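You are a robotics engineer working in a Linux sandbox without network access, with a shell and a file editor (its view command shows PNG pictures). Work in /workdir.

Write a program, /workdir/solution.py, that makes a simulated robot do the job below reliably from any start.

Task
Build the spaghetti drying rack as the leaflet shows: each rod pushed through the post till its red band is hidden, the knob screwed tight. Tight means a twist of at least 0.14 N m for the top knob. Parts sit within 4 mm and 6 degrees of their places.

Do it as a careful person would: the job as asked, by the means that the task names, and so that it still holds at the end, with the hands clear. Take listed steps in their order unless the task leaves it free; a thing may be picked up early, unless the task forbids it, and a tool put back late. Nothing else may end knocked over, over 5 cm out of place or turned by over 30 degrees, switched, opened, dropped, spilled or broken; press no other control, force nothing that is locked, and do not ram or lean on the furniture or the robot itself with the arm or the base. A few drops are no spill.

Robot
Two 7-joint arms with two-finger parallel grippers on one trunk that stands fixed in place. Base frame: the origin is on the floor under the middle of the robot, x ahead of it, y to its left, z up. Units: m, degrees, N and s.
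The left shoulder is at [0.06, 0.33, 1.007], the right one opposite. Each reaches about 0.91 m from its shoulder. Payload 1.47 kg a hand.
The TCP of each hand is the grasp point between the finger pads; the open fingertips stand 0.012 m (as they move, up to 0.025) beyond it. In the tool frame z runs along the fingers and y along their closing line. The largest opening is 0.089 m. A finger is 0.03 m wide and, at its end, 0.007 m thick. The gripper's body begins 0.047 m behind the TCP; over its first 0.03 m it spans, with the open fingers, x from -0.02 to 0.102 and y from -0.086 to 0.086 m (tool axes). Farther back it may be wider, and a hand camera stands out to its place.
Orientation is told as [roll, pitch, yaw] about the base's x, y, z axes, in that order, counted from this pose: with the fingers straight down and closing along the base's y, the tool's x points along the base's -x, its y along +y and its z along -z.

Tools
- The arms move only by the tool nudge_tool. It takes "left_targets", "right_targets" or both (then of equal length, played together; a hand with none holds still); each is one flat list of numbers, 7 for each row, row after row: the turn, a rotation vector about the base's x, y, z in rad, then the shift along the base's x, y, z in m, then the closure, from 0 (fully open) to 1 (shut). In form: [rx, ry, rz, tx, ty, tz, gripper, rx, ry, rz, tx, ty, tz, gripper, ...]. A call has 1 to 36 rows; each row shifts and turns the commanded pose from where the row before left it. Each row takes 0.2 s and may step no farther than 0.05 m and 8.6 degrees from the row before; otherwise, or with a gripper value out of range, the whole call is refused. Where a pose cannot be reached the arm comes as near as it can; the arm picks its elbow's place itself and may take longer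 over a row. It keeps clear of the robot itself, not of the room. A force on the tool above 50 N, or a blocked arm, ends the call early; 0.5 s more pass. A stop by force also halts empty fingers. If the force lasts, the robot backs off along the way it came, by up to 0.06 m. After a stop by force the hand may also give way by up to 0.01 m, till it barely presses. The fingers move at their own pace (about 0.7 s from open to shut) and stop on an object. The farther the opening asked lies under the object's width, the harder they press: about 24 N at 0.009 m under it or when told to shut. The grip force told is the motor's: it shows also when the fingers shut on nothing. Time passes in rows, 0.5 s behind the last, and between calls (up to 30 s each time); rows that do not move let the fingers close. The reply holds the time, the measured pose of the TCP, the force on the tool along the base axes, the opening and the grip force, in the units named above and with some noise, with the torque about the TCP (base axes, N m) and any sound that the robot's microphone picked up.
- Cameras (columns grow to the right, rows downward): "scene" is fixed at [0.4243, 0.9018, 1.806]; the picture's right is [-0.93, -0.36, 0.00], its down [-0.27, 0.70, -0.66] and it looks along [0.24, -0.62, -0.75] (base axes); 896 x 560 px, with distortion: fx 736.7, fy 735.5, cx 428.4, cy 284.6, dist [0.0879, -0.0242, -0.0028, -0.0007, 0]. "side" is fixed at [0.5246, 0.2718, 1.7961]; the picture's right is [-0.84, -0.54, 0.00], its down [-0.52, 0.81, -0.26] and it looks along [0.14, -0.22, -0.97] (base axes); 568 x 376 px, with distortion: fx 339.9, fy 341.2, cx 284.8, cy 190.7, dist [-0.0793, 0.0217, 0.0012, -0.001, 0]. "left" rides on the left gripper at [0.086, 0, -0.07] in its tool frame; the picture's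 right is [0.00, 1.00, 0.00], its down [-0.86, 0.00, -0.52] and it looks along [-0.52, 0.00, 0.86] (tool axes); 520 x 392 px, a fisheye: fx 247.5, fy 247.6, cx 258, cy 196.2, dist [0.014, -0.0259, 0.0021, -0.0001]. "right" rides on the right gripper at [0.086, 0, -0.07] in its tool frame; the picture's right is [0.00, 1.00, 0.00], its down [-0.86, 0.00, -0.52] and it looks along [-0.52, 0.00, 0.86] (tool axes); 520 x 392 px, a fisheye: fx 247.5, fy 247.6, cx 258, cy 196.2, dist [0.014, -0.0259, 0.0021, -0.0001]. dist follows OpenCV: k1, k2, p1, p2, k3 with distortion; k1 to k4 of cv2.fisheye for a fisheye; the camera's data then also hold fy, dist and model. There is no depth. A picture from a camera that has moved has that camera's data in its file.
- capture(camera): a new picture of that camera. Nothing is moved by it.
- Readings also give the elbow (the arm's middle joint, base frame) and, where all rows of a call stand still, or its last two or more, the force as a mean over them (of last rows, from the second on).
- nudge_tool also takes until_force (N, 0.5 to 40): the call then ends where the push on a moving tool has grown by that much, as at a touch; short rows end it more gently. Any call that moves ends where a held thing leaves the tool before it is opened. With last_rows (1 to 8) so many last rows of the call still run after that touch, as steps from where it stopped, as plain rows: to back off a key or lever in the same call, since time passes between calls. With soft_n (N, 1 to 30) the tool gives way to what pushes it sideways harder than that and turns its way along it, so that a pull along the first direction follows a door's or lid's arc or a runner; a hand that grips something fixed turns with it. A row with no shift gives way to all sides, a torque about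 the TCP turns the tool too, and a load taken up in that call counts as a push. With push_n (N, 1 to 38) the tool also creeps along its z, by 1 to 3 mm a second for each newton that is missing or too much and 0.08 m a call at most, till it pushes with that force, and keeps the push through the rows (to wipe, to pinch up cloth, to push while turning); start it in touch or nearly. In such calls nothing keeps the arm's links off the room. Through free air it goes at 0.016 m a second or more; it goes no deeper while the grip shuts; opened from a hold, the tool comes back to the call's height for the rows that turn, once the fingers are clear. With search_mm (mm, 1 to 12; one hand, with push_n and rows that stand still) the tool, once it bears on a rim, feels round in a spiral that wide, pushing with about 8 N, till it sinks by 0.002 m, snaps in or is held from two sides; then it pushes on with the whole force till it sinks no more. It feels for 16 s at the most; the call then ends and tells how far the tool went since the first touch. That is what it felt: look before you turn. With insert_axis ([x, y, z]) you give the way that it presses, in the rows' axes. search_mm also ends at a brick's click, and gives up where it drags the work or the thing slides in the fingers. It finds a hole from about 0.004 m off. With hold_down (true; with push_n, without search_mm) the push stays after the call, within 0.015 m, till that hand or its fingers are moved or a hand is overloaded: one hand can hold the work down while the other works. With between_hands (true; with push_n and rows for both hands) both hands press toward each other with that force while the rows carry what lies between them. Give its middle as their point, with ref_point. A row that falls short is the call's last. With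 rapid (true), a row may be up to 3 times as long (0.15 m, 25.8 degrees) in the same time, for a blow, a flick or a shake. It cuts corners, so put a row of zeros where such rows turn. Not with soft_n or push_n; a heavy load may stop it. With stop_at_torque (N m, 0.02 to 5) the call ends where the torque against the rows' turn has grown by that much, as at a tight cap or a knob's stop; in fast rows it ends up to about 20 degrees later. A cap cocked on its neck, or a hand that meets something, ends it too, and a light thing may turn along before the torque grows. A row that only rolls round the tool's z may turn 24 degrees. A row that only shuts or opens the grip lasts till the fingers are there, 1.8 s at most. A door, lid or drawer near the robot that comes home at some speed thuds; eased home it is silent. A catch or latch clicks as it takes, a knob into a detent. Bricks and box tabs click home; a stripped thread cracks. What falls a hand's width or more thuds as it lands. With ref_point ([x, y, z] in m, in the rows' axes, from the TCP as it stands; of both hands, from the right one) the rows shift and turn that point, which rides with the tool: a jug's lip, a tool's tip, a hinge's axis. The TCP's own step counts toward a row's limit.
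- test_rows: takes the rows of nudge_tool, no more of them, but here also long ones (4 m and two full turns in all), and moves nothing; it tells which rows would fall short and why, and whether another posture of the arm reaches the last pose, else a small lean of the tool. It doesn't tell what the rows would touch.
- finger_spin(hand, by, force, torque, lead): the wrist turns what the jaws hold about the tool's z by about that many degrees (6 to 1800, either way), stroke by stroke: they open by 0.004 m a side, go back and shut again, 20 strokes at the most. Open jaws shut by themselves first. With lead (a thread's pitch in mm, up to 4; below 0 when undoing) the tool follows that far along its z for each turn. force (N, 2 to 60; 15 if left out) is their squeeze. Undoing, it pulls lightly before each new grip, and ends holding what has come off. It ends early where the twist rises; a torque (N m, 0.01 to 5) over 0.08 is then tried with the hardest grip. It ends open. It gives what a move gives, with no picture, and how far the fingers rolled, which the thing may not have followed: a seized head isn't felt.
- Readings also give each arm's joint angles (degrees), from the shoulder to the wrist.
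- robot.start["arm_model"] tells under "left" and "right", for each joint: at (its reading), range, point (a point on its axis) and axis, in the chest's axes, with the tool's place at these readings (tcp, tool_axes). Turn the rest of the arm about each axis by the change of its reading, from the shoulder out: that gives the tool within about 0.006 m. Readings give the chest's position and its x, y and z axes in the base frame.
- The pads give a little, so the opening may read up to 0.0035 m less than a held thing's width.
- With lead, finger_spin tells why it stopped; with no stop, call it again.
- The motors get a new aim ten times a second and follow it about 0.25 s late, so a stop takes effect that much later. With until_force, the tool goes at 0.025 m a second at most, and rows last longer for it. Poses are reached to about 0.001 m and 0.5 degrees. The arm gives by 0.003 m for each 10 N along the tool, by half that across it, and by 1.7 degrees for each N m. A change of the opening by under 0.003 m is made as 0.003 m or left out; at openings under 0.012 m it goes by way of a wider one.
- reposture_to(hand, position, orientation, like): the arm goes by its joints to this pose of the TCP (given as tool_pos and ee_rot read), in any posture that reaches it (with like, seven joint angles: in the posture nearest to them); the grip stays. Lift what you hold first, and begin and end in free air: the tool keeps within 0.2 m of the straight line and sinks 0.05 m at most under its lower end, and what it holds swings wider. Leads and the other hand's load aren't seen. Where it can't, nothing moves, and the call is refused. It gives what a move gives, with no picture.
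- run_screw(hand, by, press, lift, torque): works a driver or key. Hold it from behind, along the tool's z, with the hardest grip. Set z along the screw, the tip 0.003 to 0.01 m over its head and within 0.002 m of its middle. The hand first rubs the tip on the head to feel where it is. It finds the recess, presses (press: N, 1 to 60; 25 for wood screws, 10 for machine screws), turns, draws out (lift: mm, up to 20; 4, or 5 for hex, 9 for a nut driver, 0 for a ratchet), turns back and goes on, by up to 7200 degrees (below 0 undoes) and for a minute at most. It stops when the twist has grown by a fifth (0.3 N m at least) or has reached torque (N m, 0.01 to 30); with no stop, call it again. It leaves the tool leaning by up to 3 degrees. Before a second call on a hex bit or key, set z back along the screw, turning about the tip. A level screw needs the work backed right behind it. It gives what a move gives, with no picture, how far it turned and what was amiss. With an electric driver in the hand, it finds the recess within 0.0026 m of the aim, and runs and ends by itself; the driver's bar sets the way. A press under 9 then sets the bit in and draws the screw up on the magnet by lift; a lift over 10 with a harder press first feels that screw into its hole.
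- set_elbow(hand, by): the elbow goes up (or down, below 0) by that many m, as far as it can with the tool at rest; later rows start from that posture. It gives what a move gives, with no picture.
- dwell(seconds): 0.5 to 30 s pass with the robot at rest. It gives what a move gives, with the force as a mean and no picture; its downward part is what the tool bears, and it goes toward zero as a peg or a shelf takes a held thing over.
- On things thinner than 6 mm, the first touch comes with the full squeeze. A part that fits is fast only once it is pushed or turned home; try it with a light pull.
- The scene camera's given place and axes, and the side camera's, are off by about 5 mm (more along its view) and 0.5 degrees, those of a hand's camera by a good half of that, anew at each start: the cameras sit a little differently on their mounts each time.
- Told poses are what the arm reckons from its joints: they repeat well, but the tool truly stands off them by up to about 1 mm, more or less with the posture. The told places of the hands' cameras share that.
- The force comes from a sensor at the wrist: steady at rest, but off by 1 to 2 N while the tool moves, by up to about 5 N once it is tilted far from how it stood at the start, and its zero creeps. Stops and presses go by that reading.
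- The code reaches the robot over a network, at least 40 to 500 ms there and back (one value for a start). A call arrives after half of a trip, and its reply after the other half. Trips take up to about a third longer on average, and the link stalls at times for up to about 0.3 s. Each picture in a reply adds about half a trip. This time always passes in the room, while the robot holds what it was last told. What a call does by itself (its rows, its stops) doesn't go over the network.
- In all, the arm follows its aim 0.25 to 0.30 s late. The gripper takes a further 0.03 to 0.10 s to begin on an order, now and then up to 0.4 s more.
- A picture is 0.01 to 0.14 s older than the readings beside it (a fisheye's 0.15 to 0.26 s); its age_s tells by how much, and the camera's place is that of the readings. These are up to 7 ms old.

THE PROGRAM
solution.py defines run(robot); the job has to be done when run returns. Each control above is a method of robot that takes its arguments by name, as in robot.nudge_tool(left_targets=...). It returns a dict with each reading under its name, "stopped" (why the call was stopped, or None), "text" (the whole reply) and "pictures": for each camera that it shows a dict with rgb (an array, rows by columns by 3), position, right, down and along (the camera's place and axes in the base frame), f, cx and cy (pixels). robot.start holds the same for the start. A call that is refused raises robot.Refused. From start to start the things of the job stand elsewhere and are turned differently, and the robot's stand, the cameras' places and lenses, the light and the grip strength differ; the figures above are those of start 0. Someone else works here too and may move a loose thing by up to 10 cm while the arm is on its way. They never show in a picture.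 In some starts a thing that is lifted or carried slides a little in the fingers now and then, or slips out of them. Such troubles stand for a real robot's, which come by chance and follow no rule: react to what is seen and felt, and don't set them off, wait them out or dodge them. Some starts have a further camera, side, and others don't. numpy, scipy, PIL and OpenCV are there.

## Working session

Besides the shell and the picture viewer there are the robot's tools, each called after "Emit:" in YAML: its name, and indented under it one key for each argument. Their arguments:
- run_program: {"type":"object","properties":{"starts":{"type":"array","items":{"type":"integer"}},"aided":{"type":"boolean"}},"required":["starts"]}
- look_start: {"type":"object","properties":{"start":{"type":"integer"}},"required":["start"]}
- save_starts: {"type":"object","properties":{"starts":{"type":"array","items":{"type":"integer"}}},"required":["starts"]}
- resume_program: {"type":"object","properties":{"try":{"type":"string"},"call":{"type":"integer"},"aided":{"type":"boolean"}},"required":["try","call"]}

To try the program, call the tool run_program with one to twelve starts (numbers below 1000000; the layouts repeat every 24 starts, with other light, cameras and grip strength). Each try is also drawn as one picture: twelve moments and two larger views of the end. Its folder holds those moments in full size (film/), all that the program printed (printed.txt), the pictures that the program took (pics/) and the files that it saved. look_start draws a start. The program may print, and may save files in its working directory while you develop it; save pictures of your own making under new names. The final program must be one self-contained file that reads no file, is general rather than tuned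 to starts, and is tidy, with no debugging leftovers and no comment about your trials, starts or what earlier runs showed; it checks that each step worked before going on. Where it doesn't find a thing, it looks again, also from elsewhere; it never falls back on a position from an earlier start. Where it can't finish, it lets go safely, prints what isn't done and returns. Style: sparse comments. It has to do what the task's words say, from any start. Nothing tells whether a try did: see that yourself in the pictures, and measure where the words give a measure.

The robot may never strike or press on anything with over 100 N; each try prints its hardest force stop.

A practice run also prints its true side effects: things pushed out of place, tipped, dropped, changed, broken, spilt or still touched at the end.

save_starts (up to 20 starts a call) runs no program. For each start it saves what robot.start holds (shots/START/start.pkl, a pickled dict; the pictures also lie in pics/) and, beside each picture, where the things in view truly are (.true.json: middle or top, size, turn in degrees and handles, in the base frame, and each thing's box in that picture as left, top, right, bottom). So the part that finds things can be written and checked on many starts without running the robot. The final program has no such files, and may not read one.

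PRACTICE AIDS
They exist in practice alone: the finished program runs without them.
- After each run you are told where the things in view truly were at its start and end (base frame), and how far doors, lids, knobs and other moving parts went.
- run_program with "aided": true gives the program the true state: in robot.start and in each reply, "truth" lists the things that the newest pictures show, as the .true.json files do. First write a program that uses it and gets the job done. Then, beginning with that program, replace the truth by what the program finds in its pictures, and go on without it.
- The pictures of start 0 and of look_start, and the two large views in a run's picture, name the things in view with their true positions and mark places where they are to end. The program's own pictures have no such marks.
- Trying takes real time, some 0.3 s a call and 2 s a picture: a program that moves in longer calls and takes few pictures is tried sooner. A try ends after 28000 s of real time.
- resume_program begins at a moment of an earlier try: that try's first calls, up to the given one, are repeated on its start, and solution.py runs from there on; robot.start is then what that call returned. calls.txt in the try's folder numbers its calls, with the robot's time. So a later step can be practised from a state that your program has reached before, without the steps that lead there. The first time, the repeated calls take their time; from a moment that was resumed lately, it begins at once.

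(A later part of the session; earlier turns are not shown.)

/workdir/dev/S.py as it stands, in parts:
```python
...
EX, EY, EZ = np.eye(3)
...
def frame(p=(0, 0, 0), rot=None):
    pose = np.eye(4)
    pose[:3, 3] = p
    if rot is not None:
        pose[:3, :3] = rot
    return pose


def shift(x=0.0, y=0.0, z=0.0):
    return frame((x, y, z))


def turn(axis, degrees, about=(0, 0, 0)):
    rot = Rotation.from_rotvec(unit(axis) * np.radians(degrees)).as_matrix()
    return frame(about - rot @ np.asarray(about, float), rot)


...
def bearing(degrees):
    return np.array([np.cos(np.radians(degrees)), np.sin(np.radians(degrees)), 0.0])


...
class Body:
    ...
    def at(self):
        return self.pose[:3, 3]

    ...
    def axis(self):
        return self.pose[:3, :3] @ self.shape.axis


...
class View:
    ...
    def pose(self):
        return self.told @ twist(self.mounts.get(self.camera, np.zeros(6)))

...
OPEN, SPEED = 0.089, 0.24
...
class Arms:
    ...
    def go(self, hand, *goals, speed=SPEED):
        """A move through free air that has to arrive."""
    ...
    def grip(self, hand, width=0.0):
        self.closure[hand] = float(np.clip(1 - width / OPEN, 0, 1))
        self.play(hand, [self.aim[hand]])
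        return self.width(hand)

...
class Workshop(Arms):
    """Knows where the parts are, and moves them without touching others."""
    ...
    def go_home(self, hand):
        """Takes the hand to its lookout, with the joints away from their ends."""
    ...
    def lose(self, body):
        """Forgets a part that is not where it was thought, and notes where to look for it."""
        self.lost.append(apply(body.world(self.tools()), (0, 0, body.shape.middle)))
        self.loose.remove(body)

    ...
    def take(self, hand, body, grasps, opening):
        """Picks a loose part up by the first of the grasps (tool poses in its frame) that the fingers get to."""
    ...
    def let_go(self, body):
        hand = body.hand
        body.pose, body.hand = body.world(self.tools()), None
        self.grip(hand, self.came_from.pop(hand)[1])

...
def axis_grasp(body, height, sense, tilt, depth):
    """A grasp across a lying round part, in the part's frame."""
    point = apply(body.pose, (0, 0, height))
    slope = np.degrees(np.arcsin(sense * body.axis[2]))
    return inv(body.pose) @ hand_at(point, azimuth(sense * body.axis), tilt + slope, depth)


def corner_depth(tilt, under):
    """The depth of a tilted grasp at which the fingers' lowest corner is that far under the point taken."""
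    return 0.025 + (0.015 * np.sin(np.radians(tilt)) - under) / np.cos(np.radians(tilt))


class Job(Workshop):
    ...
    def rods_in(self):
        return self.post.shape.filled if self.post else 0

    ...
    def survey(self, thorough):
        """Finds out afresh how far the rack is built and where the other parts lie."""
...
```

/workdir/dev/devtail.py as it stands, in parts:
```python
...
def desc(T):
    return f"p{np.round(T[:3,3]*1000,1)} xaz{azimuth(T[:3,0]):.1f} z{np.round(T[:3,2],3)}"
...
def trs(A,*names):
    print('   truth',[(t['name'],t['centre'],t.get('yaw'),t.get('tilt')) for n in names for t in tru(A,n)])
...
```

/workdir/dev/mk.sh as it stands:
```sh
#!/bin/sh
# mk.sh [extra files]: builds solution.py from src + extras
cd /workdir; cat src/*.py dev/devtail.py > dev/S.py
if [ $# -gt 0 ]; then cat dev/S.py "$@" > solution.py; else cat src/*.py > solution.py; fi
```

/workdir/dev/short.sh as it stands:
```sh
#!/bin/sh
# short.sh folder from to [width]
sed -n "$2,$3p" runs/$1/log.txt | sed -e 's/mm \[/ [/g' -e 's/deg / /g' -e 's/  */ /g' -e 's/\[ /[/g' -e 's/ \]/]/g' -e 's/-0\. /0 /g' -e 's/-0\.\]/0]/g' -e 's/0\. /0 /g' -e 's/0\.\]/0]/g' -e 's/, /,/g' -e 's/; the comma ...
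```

```bash
cd /workdir && cat > dev/x35.py <<'E'
_pr=Job.push_rod; _st=dict(n=0,hide=False,on=False); _parts=Workshop.parts; _init=Job.__init__
def init(self,robot):
    _init(self,robot)
    _st['on']=any(norm(np.subtract(robot.start['left_tool_pos'],p))<.002 for p in ([0.4159,0.2023,1.0927],[0.3741,0.1166,1.0945],[0.4335,0.1639,1.0242]))
Job.__init__=init
def parts(self,kind):
    r=_parts(self,kind)
    if kind is Rod and _st['hide']:
        _st['hide']=False; r=[b for b in r if all(norm((b.at-p)[:2])>.014 for p in _st['others'])]; print('  cand',[desc(b.pose) for b in r])
    return r
Workshop.parts=parts
def pr(self):
    if not _st['on']: return _pr(self)
    if not _st['n']:
        _st['n']=1
        rods=sorted(self.parts(Rod),key=lambda r:-r.at[1]); a,b=rods[:2]; _st['others']=[r.at for r in rods[2:]]
        for r in (a,b):
            if r.axis@bearing(20)<0: r.pose=r.pose@turn(EY,180)
        d=a.at-b.at; place=frame(-d*.53+.016*EZ)@a.pose
        self.take(RIGHT,a,[axis_grasp(a,-0.05,1,50,corner_depth(50,.004))],.02)
        self.go(RIGHT,place@inv(a.pose),speed=.05); self.let_go(a); self.go(RIGHT,shift(z=.06)@self.aim[RIGHT]); self.lose(a); self.go_home(RIGHT); self.grip(RIGHT,OPEN)
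        self.survey(False); trs(self,'drying rod')
    _st['hide']=True
    return _pr(self)
Job.push_rod=pr
_ns2=Job.next_step
def ns2(self):
    r=_ns2(self)
    return (None,None) if _st['on'] and self.rods_in()>=2 else r
Job.next_step=ns2
E
sh dev/mk.sh dev/x35.py; python3 -c "import solution"; rm -rf __pycache__; df -h /workdir | tail -1
```

```text
/dev/vda        252G   15G   67G  19% /
```

Emit:
run_program:
  starts: [133,145,205,207,210,202,213,214,215,216,217,218]
  aided: true

```text
start 133: the program ran to its end; ended at 569 s after 370 calls; force stops 0; side effects: none; picture: runs/043_start133/film.png
truly, at the start (base frame, m): lower foot middle [0.732, 0.181, 0.754], turned -94.0 degrees; upper foot middle [0.788, 0.399, 0.762], turned 16.0 degrees; rack post middle [0.701, 0.521, 0.766], turned -90.0 degrees; drying rod middle [0.718, -0.002, 0.766], turned 3.0 degrees; drying rod middle [0.719, -0.031, 0.766], turned 3.0 degrees; drying rod middle [0.721, -0.06, 0.766], turned 3.0 degrees; drying rod middle [0.722, -0.089, 0.766], turned 3.0 degrees; drying rod middle [0.724, -0.119, 0.766], turned 3.0 degrees; drying rod middle [0.725, -0.146, 0.766], turned 3.0 degrees; drying rod middle [0.727, -0.175, 0.766], turned 3.0 degrees; drying rod middle [0.728, -0.206, 0.766], turned 3.0 degrees; drying rod middle [0.73, -0.233, 0.766], turned 3.0 degrees; top knob middle [0.54, 0.41, 0.766], turned -80.0 degrees; tumbler middle [0.416, -0.664, 0.674], turned 180.0 degrees
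truly, at the end (base frame, m): lower foot middle [0.613, 0.189, 0.754], turned 141.0 degrees; upper foot middle [0.613, 0.189, 0.754], turned -129.0 degrees; rack post middle [0.613, 0.189, 0.903], turned 140.0 degrees; drying rod middle [0.613, 0.189, 0.866], turned 58.0 degrees; drying rod middle [0.613, 0.19, 0.887], turned 80.0 degrees; drying rod middle [0.721, -0.059, 0.766], turned 3.0 degrees; drying rod middle [0.722, -0.088, 0.766], turned 3.0 degrees; drying rod middle [0.724, -0.119, 0.766], turned 3.0 degrees; drying rod middle [0.725, -0.146, 0.766], turned 3.0 degrees; drying rod middle [0.727, -0.175, 0.766], turned 3.0 degrees; drying rod middle [0.728, -0.206, 0.766], turned 3.0 degrees; drying rod middle [0.729, -0.233, 0.766], turned 3.0 degrees; top knob middle [0.54, 0.41, 0.766], turned -80.0 degrees; post board middle [0.7, 0.47, 0.751], turned -90.0 degrees
The rack is built and the knob is tight.

start 145: the program ran to its end; ended at 702 s after 434 calls; force stops 0; side effects: none; picture: runs/043_start145/film.png
truly, at the start (base frame, m): lower foot middle [0.726, 0.092, 0.754], turned -91.0 degrees; upper foot middle [0.761, 0.287, 0.762], turned -11.0 degrees; rack post middle [0.701, 0.421, 0.766], turned -90.0 degrees; drying rod middle [0.72, -0.084, 0.766], turned -3.0 degrees; drying rod middle [0.719, -0.113, 0.766], turned -3.0 degrees; drying rod middle [0.717, -0.142, 0.766], turned -3.0 degrees; drying rod middle [0.716, -0.171, 0.766], turned -3.0 degrees; drying rod middle [0.715, -0.201, 0.766], turned -3.0 degrees; drying rod middle [0.713, -0.229, 0.766], turned -3.0 degrees; drying rod middle [0.712, -0.258, 0.766], turned -3.0 degrees; drying rod middle [0.711, -0.288, 0.766], turned -3.0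 degrees; drying rod middle [0.709, -0.316, 0.766], turned -3.0 degrees; top knob middle [0.551, 0.281, 0.766], turned 70.0 degrees; rod board middle [0.715, -0.201, 0.753], turned -93.0 degrees; post board middle [0.7, 0.37, 0.751], turned -90.0 degrees
truly, at the end (base frame, m): lower foot middle [0.595, 0.11, 0.754], turned 141.0 degrees; upper foot middle [0.595, 0.11, 0.754], turned -129.0 degrees; rack post middle [0.595, 0.11, 0.904], turned 140.0 degrees; drying rod middle [0.595, 0.11, 0.866], turned 58.0 degrees; drying rod middle [0.595, 0.109, 0.887], turned 80.0 degrees; drying rod middle [0.718, -0.141, 0.766], turned -3.0 degrees; drying rod middle [0.716, -0.17, 0.766], turned -3.0 degrees; drying rod middle [0.715, -0.2, 0.766], turned -3.0 degrees; drying rod middle [0.713, -0.228, 0.766], turned -3.0 degrees; drying rod middle [0.712, -0.257, 0.766], turned -3.0 degrees; drying rod middle [0.71, -0.287, 0.766], turned -3.0 degrees; drying rod middle [0.709, -0.315, 0.766], turned -3.0 degrees; top knob middle [0.621, 0.508, 0.758], turned 64.0 degrees; post board middle [0.7, 0.37, 0.751], turned -90.0 degrees; rod board middle [0.715, -0.2, 0.753], turned -93.0 degrees
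The rack is built and the knob is tight.

start 205: the program ran to its end; ended at 1208 s after 740 calls; force stops 0; side effects: none; picture: runs/043_start205/film.png
truly, at the start (base frame, m): lower foot middle [0.732, 0.181, 0.754], turned -94.0 degrees; upper foot middle [0.788, 0.399, 0.762], turned 16.0 degrees; rack post middle [0.701, 0.521, 0.766], turned -90.0 degrees; drying rod middle [0.718, -0.002, 0.766], turned 3.0 degrees; drying rod middle [0.719, -0.031, 0.766], turned 3.0 degrees; drying rod middle [0.721, -0.06, 0.766], turned 3.0 degrees; drying rod middle [0.722, -0.089, 0.766], turned 3.0 degrees; drying rod middle [0.724, -0.119, 0.766], turned 3.0 degrees; drying rod middle [0.725, -0.146, 0.766], turned 3.0 degrees; drying rod middle [0.727, -0.175, 0.766], turned 3.0 degrees; drying rod middle [0.728, -0.206, 0.766], turned 3.0 degrees; drying rod middle [0.73, -0.233, 0.766], turned 3.0 degrees; top knob middle [0.54, 0.41, 0.766], turned -80.0 degrees; post board middle [0.7, 0.47, 0.751], turned -90.0 degrees; rod board middle [0.724, -0.118, 0.753], turned -87.0 degrees
truly, at the end (base frame, m): lower foot middle [0.597, 0.195, 0.754], turned 5.0 degrees; upper foot middle [0.596, 0.195, 0.754], turned 96.0 degrees; rack post middle [0.597, 0.195, 0.903], turned 6.0 degrees; drying rod middle [0.597, 0.195, 0.866], turned -76.0 degrees; drying rod middle [0.597, 0.194, 0.887], turned -56.0 degrees; drying rod middle [0.598, 0.194, 0.908], turned -35.0 degrees; drying rod middle [0.596, 0.195, 0.929], turned -15.0 degrees; drying rod middle [0.596, 0.195, 0.95], turned 5.0 degrees; drying rod middle [0.597, 0.195, 0.971], turned 25.0 degrees; drying rod middle [0.597, 0.196, 0.992], turned 45.0 degrees; drying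 rod middle [0.597, 0.195, 1.013], turned 64.0 degrees; drying rod middle [0.597, 0.195, 1.034], turned 86.0 degrees; top knob middle [0.597, 0.195, 1.072], turned -80.0 degrees; post board middle [0.7, 0.47, 0.751], turned -90.0 degrees
The rack is built and the knob is tight.

start 207: the program ran to its end; ended at 1345 s after 763 calls; force stops 0; side effects: none; picture: runs/043_start207/film.png
truly, at the start (base frame, m): lower foot middle [0.729, 0.141, 0.754], turned -94.0 degrees; upper foot middle [0.776, 0.336, 0.762], turned -176.0 degrees; rack post middle [0.691, 0.463, 0.766], turned -91.0 degrees; drying rod middle [0.731, -0.04, 0.766], turned 3.0 degrees; drying rod middle [0.732, -0.069, 0.766], turned 3.0 degrees; drying rod middle [0.734, -0.098, 0.766], turned 3.0 degrees; drying rod middle [0.735, -0.127, 0.766], turned 3.0 degrees; drying rod middle [0.737, -0.157, 0.766], turned 3.0 degrees; drying rod middle [0.738, -0.185, 0.766], turned 3.0 degrees; drying rod middle [0.74, -0.214, 0.766], turned 3.0 degrees; drying rod middle [0.741, -0.244, 0.766], turned 3.0 degrees; drying rod middle [0.743, -0.272, 0.766], turned 3.0 degrees; top knob middle [0.554, 0.322, 0.766], turned 46.0 degrees; post board middle [0.69, 0.412, 0.751], turned -91.0 degrees; rod board middle [0.737, -0.156, 0.753], turned -87.0 degrees
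truly, at the end (base frame, m): lower foot middle [0.611, 0.152, 0.754], turned 5.0 degrees; upper foot middle [0.611, 0.152, 0.754], turned -85.0 degrees; rack post middle [0.611, 0.152, 0.903], turned 6.0 degrees; drying rod middle [0.611, 0.152, 0.866], turned -75.0 degrees; drying rod middle [0.611, 0.152, 0.887], turned -55.0 degrees; drying rod middle [0.61, 0.152, 0.908], turned -35.0 degrees; drying rod middle [0.611, 0.152, 0.929], turned -15.0 degrees; drying rod middle [0.61, 0.152, 0.95], turned 5.0 degrees; drying rod middle [0.611, 0.152, 0.971], turned 25.0 degrees; drying rod middle [0.611, 0.152, 0.992], turned 45.0 degrees; drying rod middle [0.611, 0.151, 1.013], turned 65.0 degrees; drying rod middle [0.611, 0.151, 1.034], turned 85.0 degrees; top knob middle [0.611, 0.152, 1.072], turned 48.0 degrees; post board middle [0.69, 0.412, 0.751], turned -91.0 degrees; rod board middle [0.735, -0.154, 0.753], turned -88.0 degrees
truly, parts that move: brown carton back bottom flap turns from 90 (shut) to 0 (open) degrees: 0 at the start, 0 to 0 on the way, 0 at the end
The rack is built and the knob is tight.

start 210: the program ran to its end; ended at 1289 s after 852 calls; force stops 0; side effects: none; picture: runs/043_start210/film.png
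truly, at the start (base frame, m): lower foot middle [0.719, 0.084, 0.754], turned -106.0 degrees; upper foot middle [0.732, 0.325, 0.762], turned 0.0 degrees; rack post middle [0.701, 0.421, 0.766], turned -90.0 degrees; drying rod middle [0.7, -0.123, 0.766], turned 3.0 degrees; drying rod middle [0.702, -0.152, 0.766], turned 3.0 degrees; drying rod middle [0.704, -0.181, 0.766], turned 3.0 degrees; drying rod middle [0.705, -0.21, 0.766], turned 3.0 degrees; drying rod middle [0.707, -0.24, 0.766], turned 3.0 degrees; drying rod middle [0.709, -0.268, 0.766], turned 3.0 degrees; drying rod middle [0.711, -0.297, 0.766], turned 3.0 degrees; drying rod middle [0.712, -0.327, 0.766], turned 3.0 degrees; drying rod middle [0.714, -0.355, 0.766], turned 3.0 degrees; top knob middle [0.821, 0.224, 0.757], turned 150.0 degrees; rod board middle [0.707, -0.24, 0.753], turned -87.0 degrees
truly, at the end (base frame, m): lower foot middle [0.611, 0.101, 0.754], turned 5.0 degrees; upper foot middle [0.611, 0.101, 0.754], turned 95.0 degrees; rack post middle [0.611, 0.101, 0.903], turned 6.0 degrees; drying rod middle [0.611, 0.102, 0.866], turned -75.0 degrees; drying rod middle [0.611, 0.102, 0.887], turned -55.0 degrees; drying rod middle [0.611, 0.101, 0.908], turned -35.0 degrees; drying rod middle [0.611, 0.101, 0.929], turned -15.0 degrees; drying rod middle [0.611, 0.101, 0.95], turned 5.0 degrees; drying rod middle [0.611, 0.101, 0.971], turned 25.0 degrees; drying rod middle [0.611, 0.101, 0.992], turned 45.0 degrees; drying rod middle [0.611, 0.101, 1.013], turned 64.0 degrees; drying rod middle [0.611, 0.1, 1.034], turned 85.0 degrees; top knob middle [0.611, 0.101, 1.072], turned 165.0 degrees; post board middle [0.7, 0.37, 0.751], turned -90.0 degrees; rod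 board middle [0.706, -0.24, 0.753], turned -86.0 degrees
The rack is built and the knob is tight.

start 202: the program ran to its end; ended at 1242 s after 749 calls; force stops 0; side effects: none; picture: runs/043_start202/film.png
truly, at the start (base frame, m): lower foot middle [0.732, 0.002, 0.754], turned -90.0 degrees; upper foot middle [0.732, 0.225, 0.762], turned 0.0 degrees; rack post middle [0.701, 0.321, 0.766], turned -90.0 degrees; drying rod middle [0.638, -0.217, 0.766], turned 11.0 degrees; drying rod middle [0.644, -0.245, 0.766], turned 11.0 degrees; drying rod middle [0.649, -0.274, 0.766], turned 11.0 degrees; drying rod middle [0.655, -0.302, 0.766], turned 11.0 degrees; drying rod middle [0.661, -0.332, 0.766], turned 11.0 degrees; drying rod middle [0.667, -0.359, 0.766], turned 11.0 degrees; drying rod middle [0.672, -0.387, 0.766], turned 11.0 degrees; drying rod middle [0.678, -0.417, 0.766], turned 11.0 degrees; drying rod middle [0.684, -0.444, 0.766], turned 11.0 degrees; top knob middle [0.567, 0.27, 0.766], turned -83.0 degrees; post board middle [0.7, 0.27, 0.751], turned -90.0 degrees; rod board middle [0.661, -0.331, 0.753], turned -79.0 degrees
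truly, at the end (base frame, m): lower foot middle [0.584, 0.04, 0.754], turned -177.0 degrees; upper foot middle [0.584, 0.04, 0.754], turned 93.0 degrees; rack post middle [0.584, 0.04, 0.903], turned 5.0 degrees; drying rod middle [0.584, 0.041, 0.866], turned -75.0 degrees; drying rod middle [0.583, 0.041, 0.887], turned -55.0 degrees; drying rod middle [0.583, 0.04, 0.908], turned -35.0 degrees; drying rod middle [0.584, 0.04, 0.929], turned -15.0 degrees; drying rod middle [0.584, 0.04, 0.95], turned 5.0 degrees; drying rod middle [0.585, 0.04, 0.971], turned 25.0 degrees; drying rod middle [0.584, 0.04, 0.992], turned 45.0 degrees; drying rod middle [0.584, 0.041, 1.013], turned 65.0 degrees; drying rod middle [0.584, 0.041, 1.034], turned 85.0 degrees; top knob middle [0.584, 0.04, 1.072], turned -79.0 degrees; rod board middle [0.66, -0.331, 0.753], turned -79.0 degrees; post board middle [0.7, 0.27, 0.751], turned -90.0 degrees
The rack is built and the knob is tight.

start 213: the program ran to its end; ended at 1577 s after 801 calls; force stops 0; side effects: none; picture: runs/043_start213/film.png
truly, at the start (base frame, m): lower foot middle [0.73, 0.128, 0.754], turned -86.0 degrees; upper foot middle [0.752, 0.373, 0.762], turned 177.0 degrees; rack post middle [0.698, 0.467, 0.766], turned -91.0 degrees; drying rod middle [0.703, -0.095, 0.766], turned -3.0 degrees; drying rod middle [0.702, -0.124, 0.766], turned -3.0 degrees; drying rod middle [0.701, -0.153, 0.766], turned -3.0 degrees; drying rod middle [0.699, -0.182, 0.766], turned -3.0 degrees; drying rod middle [0.698, -0.212, 0.766], turned -3.0 degrees; drying rod middle [0.697, -0.24, 0.766], turned -3.0 degrees; drying rod middle [0.695, -0.269, 0.766], turned -3.0 degrees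; drying rod middle [0.694, -0.299, 0.766], turned -3.0 degrees; drying rod middle [0.693, -0.326, 0.766], turned -3.0 degrees; top knob middle [0.556, 0.407, 0.766], turned -20.0 degrees; tumbler middle [0.416, -0.714, 0.674], turned 180.0 degrees; bread roll middle [0.586, -0.699, 0.658]; bread plate middle [0.586, -0.699, 0.638], turned 180.0 degrees
truly, at the end (base frame, m): lower foot middle [0.6, 0.161, 0.754], turned -178.0 degrees; upper foot middle [0.6, 0.161, 0.754], turned -88.0 degrees; rack post middle [0.6, 0.161, 0.903], turned 3.0 degrees; drying rod middle [0.6, 0.162, 0.866], turned -75.0 degrees; drying rod middle [0.599, 0.162, 0.887], turned -55.0 degrees; drying rod middle [0.6, 0.162, 0.908], turned -35.0 degrees; drying rod middle [0.6, 0.161, 0.929], turned -16.0 degrees; drying rod middle [0.6, 0.161, 0.95], turned 4.0 degrees; drying rod middle [0.6, 0.161, 0.971], turned 23.0 degrees; drying rod middle [0.6, 0.162, 0.992], turned 43.0 degrees; drying rod middle [0.6, 0.162, 1.013], turned 63.0 degrees; drying rod middle [0.6, 0.163, 1.034], turned 83.0 degrees; top knob middle [0.6, 0.161, 1.072], turned -19.0 degrees; rod board middle [0.697, -0.213, 0.753], turned -92.0 degrees; post board middle [0.697, 0.415, 0.751], turned -91.0 degrees
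The rack is built and the knob is tight.

start 214: the program ran to its end; ended at 1327 s after 784 calls; force stops 0; side effects: none; picture: runs/043_start214/film.png
truly, at the start (base frame, m): lower foot middle [0.715, 0.098, 0.754], turned -90.0 degrees; upper foot middle [0.732, 0.325, 0.762], turned 0.0 degrees; rack post middle [0.701, 0.421, 0.766], turned -90.0 degrees; drying rod middle [0.707, -0.115, 0.766], turned -18.0 degrees; drying rod middle [0.698, -0.143, 0.766], turned -18.0 degrees; drying rod middle [0.689, -0.17, 0.766], turned -18.0 degrees; drying rod middle [0.68, -0.198, 0.766], turned -18.0 degrees; drying rod middle [0.671, -0.227, 0.766], turned -18.0 degrees; drying rod middle [0.662, -0.253, 0.766], turned -18.0 degrees; drying rod middle [0.653, -0.28, 0.766], turned -18.0 degrees; drying rod middle [0.644, -0.309, 0.766], turned -18.0 degrees; drying rod middle [0.635, -0.336, 0.766], turned -18.0 degrees; top knob middle [0.555, 0.357, 0.766], turned 123.0 degrees; rod board middle [0.671, -0.226, 0.753], turned -108.0 degrees
truly, at the end (base frame, m): lower foot middle [0.608, 0.128, 0.754], turned 2.0 degrees; upper foot middle [0.608, 0.128, 0.754], turned 92.0 degrees; rack post middle [0.608, 0.128, 0.903], turned 3.0 degrees; drying rod middle [0.608, 0.127, 0.866], turned -78.0 degrees; drying rod middle [0.608, 0.128, 0.887], turned -58.0 degrees; drying rod middle [0.609, 0.128, 0.908], turned -38.0 degrees; drying rod middle [0.608, 0.128, 0.929], turned -18.0 degrees; drying rod middle [0.608, 0.128, 0.95], turned 2.0 degrees; drying rod middle [0.609, 0.128, 0.971], turned 22.0 degrees; drying rod middle [0.608, 0.128, 0.992], turned 42.0 degrees; drying rod middle [0.608, 0.128, 1.013], turned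 62.0 degrees; drying rod middle [0.608, 0.127, 1.034], turned 82.0 degrees; top knob middle [0.608, 0.128, 1.072], turned 124.0 degrees; rod board middle [0.67, -0.225, 0.753], turned -108.0 degrees; post board middle [0.7, 0.37, 0.751], turned -90.0 degrees
The rack is built and the knob is tight.

start 215: the program ran to its end; ended at 1361 s after 682 calls; force stops 0; side effects: none; picture: runs/043_start215/film.png
truly, at the start (base frame, m): lower foot middle [0.715, 0.121, 0.754], turned -111.0 degrees; upper foot middle [0.732, 0.325, 0.762], turned 0.0 degrees; rack post middle [0.701, 0.421, 0.766], turned -90.0 degrees; drying rod middle [0.669, -0.117, 0.766], turned 5.0 degrees; drying rod middle [0.671, -0.146, 0.766], turned 5.0 degrees; drying rod middle [0.673, -0.175, 0.766], turned 5.0 degrees; drying rod middle [0.676, -0.204, 0.766], turned 5.0 degrees; drying rod middle [0.678, -0.234, 0.766], turned 5.0 degrees; drying rod middle [0.681, -0.262, 0.766], turned 5.0 degrees; drying rod middle [0.683, -0.29, 0.766], turned 5.0 degrees; drying rod middle [0.686, -0.321, 0.766], turned 5.0 degrees; drying rod middle [0.688, -0.348, 0.766], turned 5.0 degrees; top knob middle [0.557, 0.325, 0.766], turned 180.0 degrees; post board middle [0.7, 0.37, 0.751], turned -90.0 degrees
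truly, at the end (base frame, m): lower foot middle [0.614, 0.106, 0.754], turned 6.0 degrees; upper foot middle [0.614, 0.106, 0.754], turned 96.0 degrees; rack post middle [0.614, 0.106, 0.903], turned 7.0 degrees; drying rod middle [0.614, 0.106, 0.866], turned -74.0 degrees; drying rod middle [0.614, 0.106, 0.887], turned -54.0 degrees; drying rod middle [0.614, 0.106, 0.908], turned -34.0 degrees; drying rod middle [0.614, 0.106, 0.929], turned -14.0 degrees; drying rod middle [0.613, 0.106, 0.95], turned 6.0 degrees; drying rod middle [0.614, 0.106, 0.971], turned 26.0 degrees; drying rod middle [0.613, 0.106, 0.992], turned 46.0 degrees; drying rod middle [0.613, 0.105, 1.013], turned 66.0 degrees; drying rod middle [0.614, 0.106, 1.034], turned 88.0 degrees; top knob middle [0.614, 0.106, 1.072], turned -176.0 degrees; rod board middle [0.678, -0.233, 0.753], turned -85.0 degrees; post board middle [0.7, 0.369, 0.751], turned -90.0 degrees
The rack is built and the knob is tight.

start 216: the program ran to its end; ended at 1312 s after 776 calls; force stops 0; side effects: none; picture: runs/043_start216/film.png
truly, at the start (base frame, m): lower foot middle [0.714, 0.094, 0.754], turned -84.0 degrees; upper foot middle [0.732, 0.325, 0.762], turned 0.0 degrees; rack post middle [0.701, 0.421, 0.766], turned -90.0 degrees; drying rod middle [0.671, -0.12, 0.766], turned 13.0 degrees; drying rod middle [0.677, -0.148, 0.766], turned 13.0 degrees; drying rod middle [0.684, -0.176, 0.766], turned 13.0 degrees; drying rod middle [0.69, -0.205, 0.766], turned 13.0 degrees; drying rod middle [0.697, -0.234, 0.766], turned 13.0 degrees; drying rod middle [0.703, -0.261, 0.766], turned 13.0 degrees; drying rod middle [0.71, -0.289, 0.766], turned 13.0 degrees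; drying rod middle [0.716, -0.319, 0.766], turned 13.0 degrees; drying rod middle [0.723, -0.346, 0.766], turned 13.0 degrees; top knob middle [0.542, 0.214, 0.758], turned 117.0 degrees; rod board middle [0.697, -0.233, 0.753], turned -77.0 degrees; post board middle [0.7, 0.37, 0.751], turned -90.0 degrees
truly, at the end (base frame, m): lower foot middle [0.602, 0.123, 0.754], turned -178.0 degrees; upper foot middle [0.602, 0.123, 0.754], turned 92.0 degrees; rack post middle [0.602, 0.123, 0.903], turned 4.0 degrees; drying rod middle [0.602, 0.123, 0.866], turned -77.0 degrees; drying rod middle [0.602, 0.123, 0.887], turned -57.0 degrees; drying rod middle [0.602, 0.123, 0.908], turned -37.0 degrees; drying rod middle [0.602, 0.123, 0.929], turned -17.0 degrees; drying rod middle [0.602, 0.123, 0.95], turned 3.0 degrees; drying rod middle [0.602, 0.123, 0.971], turned 23.0 degrees; drying rod middle [0.603, 0.124, 0.992], turned 43.0 degrees; drying rod middle [0.602, 0.124, 1.013], turned 63.0 degrees; drying rod middle [0.602, 0.125, 1.034], turned 83.0 degrees; top knob middle [0.602, 0.123, 1.072], turned 26.0 degrees; rod board middle [0.695, -0.229, 0.753], turned -78.0 degrees; post board middle [0.7, 0.37, 0.751], turned -90.0 degrees
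The rack is built and the knob is tight.

start 217: the program ran to its end; ended at 1215 s after 730 calls; force stops 0; side effects: none; picture: runs/043_start217/film.png
truly, at the start (base frame, m): lower foot middle [0.726, 0.092, 0.754], turned -91.0 degrees; upper foot middle [0.761, 0.287, 0.762], turned -11.0 degrees; rack post middle [0.701, 0.421, 0.766], turned -90.0 degrees; drying rod middle [0.72, -0.084, 0.766], turned -3.0 degrees; drying rod middle [0.719, -0.113, 0.766], turned -3.0 degrees; drying rod middle [0.717, -0.142, 0.766], turned -3.0 degrees; drying rod middle [0.716, -0.171, 0.766], turned -3.0 degrees; drying rod middle [0.715, -0.201, 0.766], turned -3.0 degrees; drying rod middle [0.713, -0.229, 0.766], turned -3.0 degrees; drying rod middle [0.712, -0.258, 0.766], turned -3.0 degrees; drying rod middle [0.711, -0.288, 0.766], turned -3.0 degrees; drying rod middle [0.709, -0.316, 0.766], turned -3.0 degrees; top knob middle [0.551, 0.281, 0.766], turned 70.0 degrees; tumbler middle [0.416, -0.764, 0.674], turned 180.0 degrees
truly, at the end (base frame, m): lower foot middle [0.614, 0.104, 0.754], turned -178.0 degrees; upper foot middle [0.614, 0.104, 0.754], turned 92.0 degrees; rack post middle [0.614, 0.104, 0.903], turned 3.0 degrees; drying rod middle [0.614, 0.105, 0.866], turned -77.0 degrees; drying rod middle [0.614, 0.104, 0.887], turned -57.0 degrees; drying rod middle [0.614, 0.104, 0.908], turned -37.0 degrees; drying rod middle [0.615, 0.104, 0.929], turned -17.0 degrees; drying rod middle [0.614, 0.104, 0.95], turned 2.0 degrees; drying rod middle [0.615, 0.104, 0.971], turned 22.0 degrees; drying rod middle [0.614, 0.104, 0.992], turned 42.0 degrees; drying rod middle [0.614, 0.104, 1.013], turned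 63.0 degrees; drying rod middle [0.614, 0.103, 1.034], turned 83.0 degrees; top knob middle [0.614, 0.104, 1.072], turned 72.0 degrees; post board middle [0.7, 0.37, 0.751], turned -90.0 degrees; rod board middle [0.713, -0.197, 0.753], turned -93.0 degrees
The rack is built and the knob is tight.

start 218: the program ran to its end; ended at 949 s after 455 calls; force stops 0; side effects: drier base on the floor; picture: runs/043_start218/film.png
truly, at the start (base frame, m): lower foot middle [0.719, 0.102, 0.754], turned -101.0 degrees; upper foot middle [0.722, 0.329, 0.762], turned 1.0 degrees; rack post middle [0.689, 0.425, 0.766], turned -89.0 degrees; drying rod middle [0.721, -0.115, 0.766], turned -18.0 degrees; drying rod middle [0.712, -0.143, 0.766], turned -18.0 degrees; drying rod middle [0.704, -0.17, 0.766], turned -18.0 degrees; drying rod middle [0.695, -0.198, 0.766], turned -18.0 degrees; drying rod middle [0.686, -0.227, 0.766], turned -18.0 degrees; drying rod middle [0.677, -0.253, 0.766], turned -18.0 degrees; drying rod middle [0.668, -0.281, 0.766], turned -18.0 degrees; drying rod middle [0.659, -0.31, 0.766], turned -18.0 degrees; drying rod middle [0.651, -0.336, 0.766], turned -18.0 degrees; top knob middle [0.547, 0.326, 0.766], turned -179.0 degrees; rod board middle [0.686, -0.226, 0.753], turned -108.0 degrees; post board middle [0.689, 0.373, 0.751], turned -89.0 degrees
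truly, at the end (base frame, m): lower foot middle [0.169, 0.256, 0.023], turned -68.0 degrees; upper foot middle [0.722, 0.329, 0.762], turned 1.0 degrees; rack post middle [0.689, 0.425, 0.766], turned -89.0 degrees; drying rod middle [0.721, -0.115, 0.766], turned -18.0 degrees; drying rod middle [0.712, -0.143, 0.766], turned -18.0 degrees; drying rod middle [0.704, -0.17, 0.766], turned -18.0 degrees; drying rod middle [0.695, -0.198, 0.766], turned -18.0 degrees; drying rod middle [0.686, -0.227, 0.766], turned -18.0 degrees; drying rod middle [0.677, -0.253, 0.766], turned -18.0 degrees; drying rod middle [0.668, -0.281, 0.766], turned -18.0 degrees; drying rod middle [0.659, -0.31, 0.766], turned -18.0 degrees; drying rod middle [0.651, -0.336, 0.766], turned -18.0 degrees; top knob middle [0.62, 0.512, 0.758], turned -178.0 degrees; post board middle [0.689, 0.373, 0.751], turned -89.0 degrees; rod board middle [0.686, -0.226, 0.753], turned -108.0 degrees
truly, parts that move: brown carton left bottom flap turns from 90 (shut) to 0 (open) degrees: 0 at the start, 0 to 0 on the way, 0 at the end
Not done: the lower foot and what follows it.
```

```bash
cd /workdir; sh dev/short.sh 043_start218 1 60 190
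```

```text
STEP finding the parts 0.0 call 0
 repose right True [79,-34,-46,123,-24,82,-138] [39,-49,-33,151,-41,34,23]
 repose left True [39,-13,-14,123,-3,69,-153] [38,-51,-37,150,-41,35,18]
 knob_at 0.40 mid [0.669 -0.265 0.777] axis [0.31 0.92 -0.23]
 repose right True [-12,-42,14,152,30,30,-28] [39,-49,-33,151,-42,34,23]
 repose left True [-18,-42,14,151,36,33,-38] [38,-51,-36,151,-42,35,19]
 repose right True [-140,41,158,117,-22,61,12] [-135,43,156,116,-26,62,14]
 knob_at 0.20 mid [0.665 -0.127 0.809] axis [0.09 -0.99 -0.05]
 knob_at 0.21 mid [0.647 -0.285 0.801] axis [0.34 0.94 0.04]
 repose right True [-143,48,148,151,-38,33,21] [-136,51,144,150,-46,36,26]
 repose left True [38,-51,-37,151,-41,35,18] [38,-51,-37,151,-41,35,18]
 knob_at 0.28 mid [0.556 0.328 0.778] axis [0.17 0.06 0.98]
 knob_at 0.25 mid [0.688 -0.141 0.804] axis [-0.97 0.22 0.05]
 knob_at 0.64 mid [0.549 0.325 0.767] axis [0.02 -0.04 1.]
 v34 survey [('rod',0.77,[0,0,0]),('pos',0.65,[-1,-2,0]),('low',0.49,[5,226,8]),('upp',0.58,[-23,-514,-9]),('kno',0.64,[2,-1,1])] rods 9
 site [0.56 0.15 0.7473] room 0.14322327
STEP standing the knob up before the lower foot 273.7 call 73
 knob_at 0.70 mid [0.549 0.325 0.764] axis [-0.08 -0.01 1.]
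 repose left True [-25,-7,13,75,-163,-71,159] [33,-41,-21,117,-17,59,4]
 v37 refit knob 0.75 [-1.9 -1.1 -0.1] [0 0 0] err [0,-2,-2]
 v38 refit knob 0.73 [-0.3 0 -0.4] [0 0 0] err [0,-2,-2]
 feel left 30 went 31.0 False F[0.3 -0.2 0]
 v39 hold knob 0.85 moved [-0.4 1.4 -0.4] [-0.1 -0.1 0] err [-1,-1,-2] w0.0336
 v40 hold knob 0.84 moved [0.4 0 -0.1] [0.1 0.1 0] err [-1,-1,-2] w0.0336
 feel left 14 went 13.9 False F[0.6 0 -0.2]
 knob_at 0.73 mid [0.621 0.511 0.76] axis [-0.07 -0.02 1.]
STEP the lower foot 350.6 call 101
 v43 refit lower foot 0.66 [-1.6 -1. -1.2] [0 -0.4 -0.3] err [3,225,7]
 v44 refit lower foot 0.57 [-1.8 0.1 -0.3] [0 -0.1 0] err [1,225,6]
Trouble with the lower foot: the lower foot is not where it was.
 v49 survey [('rod',0.69,[-1,0,0]),('pos',0.65,[-1,-1,1]),('upp',0.61,[-22,-514,-11]),('kno',0.62,[1,-1,2]),('low',0.73,[1,1,0])] rods 9
STEP the lower foot 383.0 call 118
 draw_near lower foot [0.72 0.103 0.754]
 v50 refit lower foot 0.96 [-2.2 -0.9 -1.6] [-0.1 0.5 -0.6] err [1,-1,-1]
 feel left 50 went 49.1 False F[0.4 -0.1 0.1]
 feel left 110 went 110.2 False F[2.6 -1. 2.3]
Trouble with the lower foot: the lower foot lay out of reach.
 v57 survey [('rod',0.8,[1,0,0]),('rod',0.77,[0,0,0]),('pos',0.64,[0,-2,0]),('kno',0.62,[2,-1,1]),('low',0.74,[1,0,1]),('upp',0.74,[2,-2,0])] rods 9
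STEP the lower foot 446.9 call 142
 draw_near lower foot [0.621 0.121 0.755]
 v58 refit lower foot 0.92 [-1.7 -0.5 -2.5] [-0.2 0.3 -0.2] err [1,-1,-2]
 feel left 50 went 49.6 False F[0.5 0 0]
 feel left 110 went 109.3 False F[2.5 -0.5 2.3]
Trouble with the lower foot: the lower foot lay out of reach.
 v65 survey [('rod',0.77,[0,0,0]),('pos',0.65,[0,-3,0]),('kno',0.62,[2,-2,1]),('upp',0.74,[2,-2,1]),('low',0.76,[2,0,1])] rods 9
STEP the lower foot 513.2 call 166
 draw_near lower foot [0.524 0.141 0.755]
 v66 refit lower foot 0.96 [-1.7 0.4 -2.2] [0 0.4 0] err [1,-1,-1]
 feel left 50 went 49.0 False F[0.4 -0.2 0.2]
 [call 171 nudge_tool t539.5] ['heard: thud']
 feel left 110 went 110.1 False F[0.3 -0.1 0.2]
Trouble with the lower foot: the lower foot lay out of reach.
 v73 survey [('rod',0.8,[1,0,0]),('rod',0.76,[0,0,-1]),('pos',0.65,[0,-3,0]),('kno',0.62,[2,-2,1]),('upp',0.74,[1,-2,0]),('low',0.54,[551,-385,730])] rods 9
STEP the lower foot 578.4 call 190
 draw_near lower foot [0.72 -0.129 0.753]
 v74 refit lower foot 0.55 [0.5 2.2 0.5] [0 -0.1 0.1] err [549,-387,730]
Trouble with the lower foot: the lower foot is not where it was.
 v83 survey [('rod',0.79,[0,0,1]),('pos',0.65,[0,-3,0]),('kno',0.63,[2,-2,0]),('upp',0.73,[1,-2,0])] rods 9
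STEP the lower foot 645.8 call 215
Trouble with the lower foot: the lower foot is not in sight.
```

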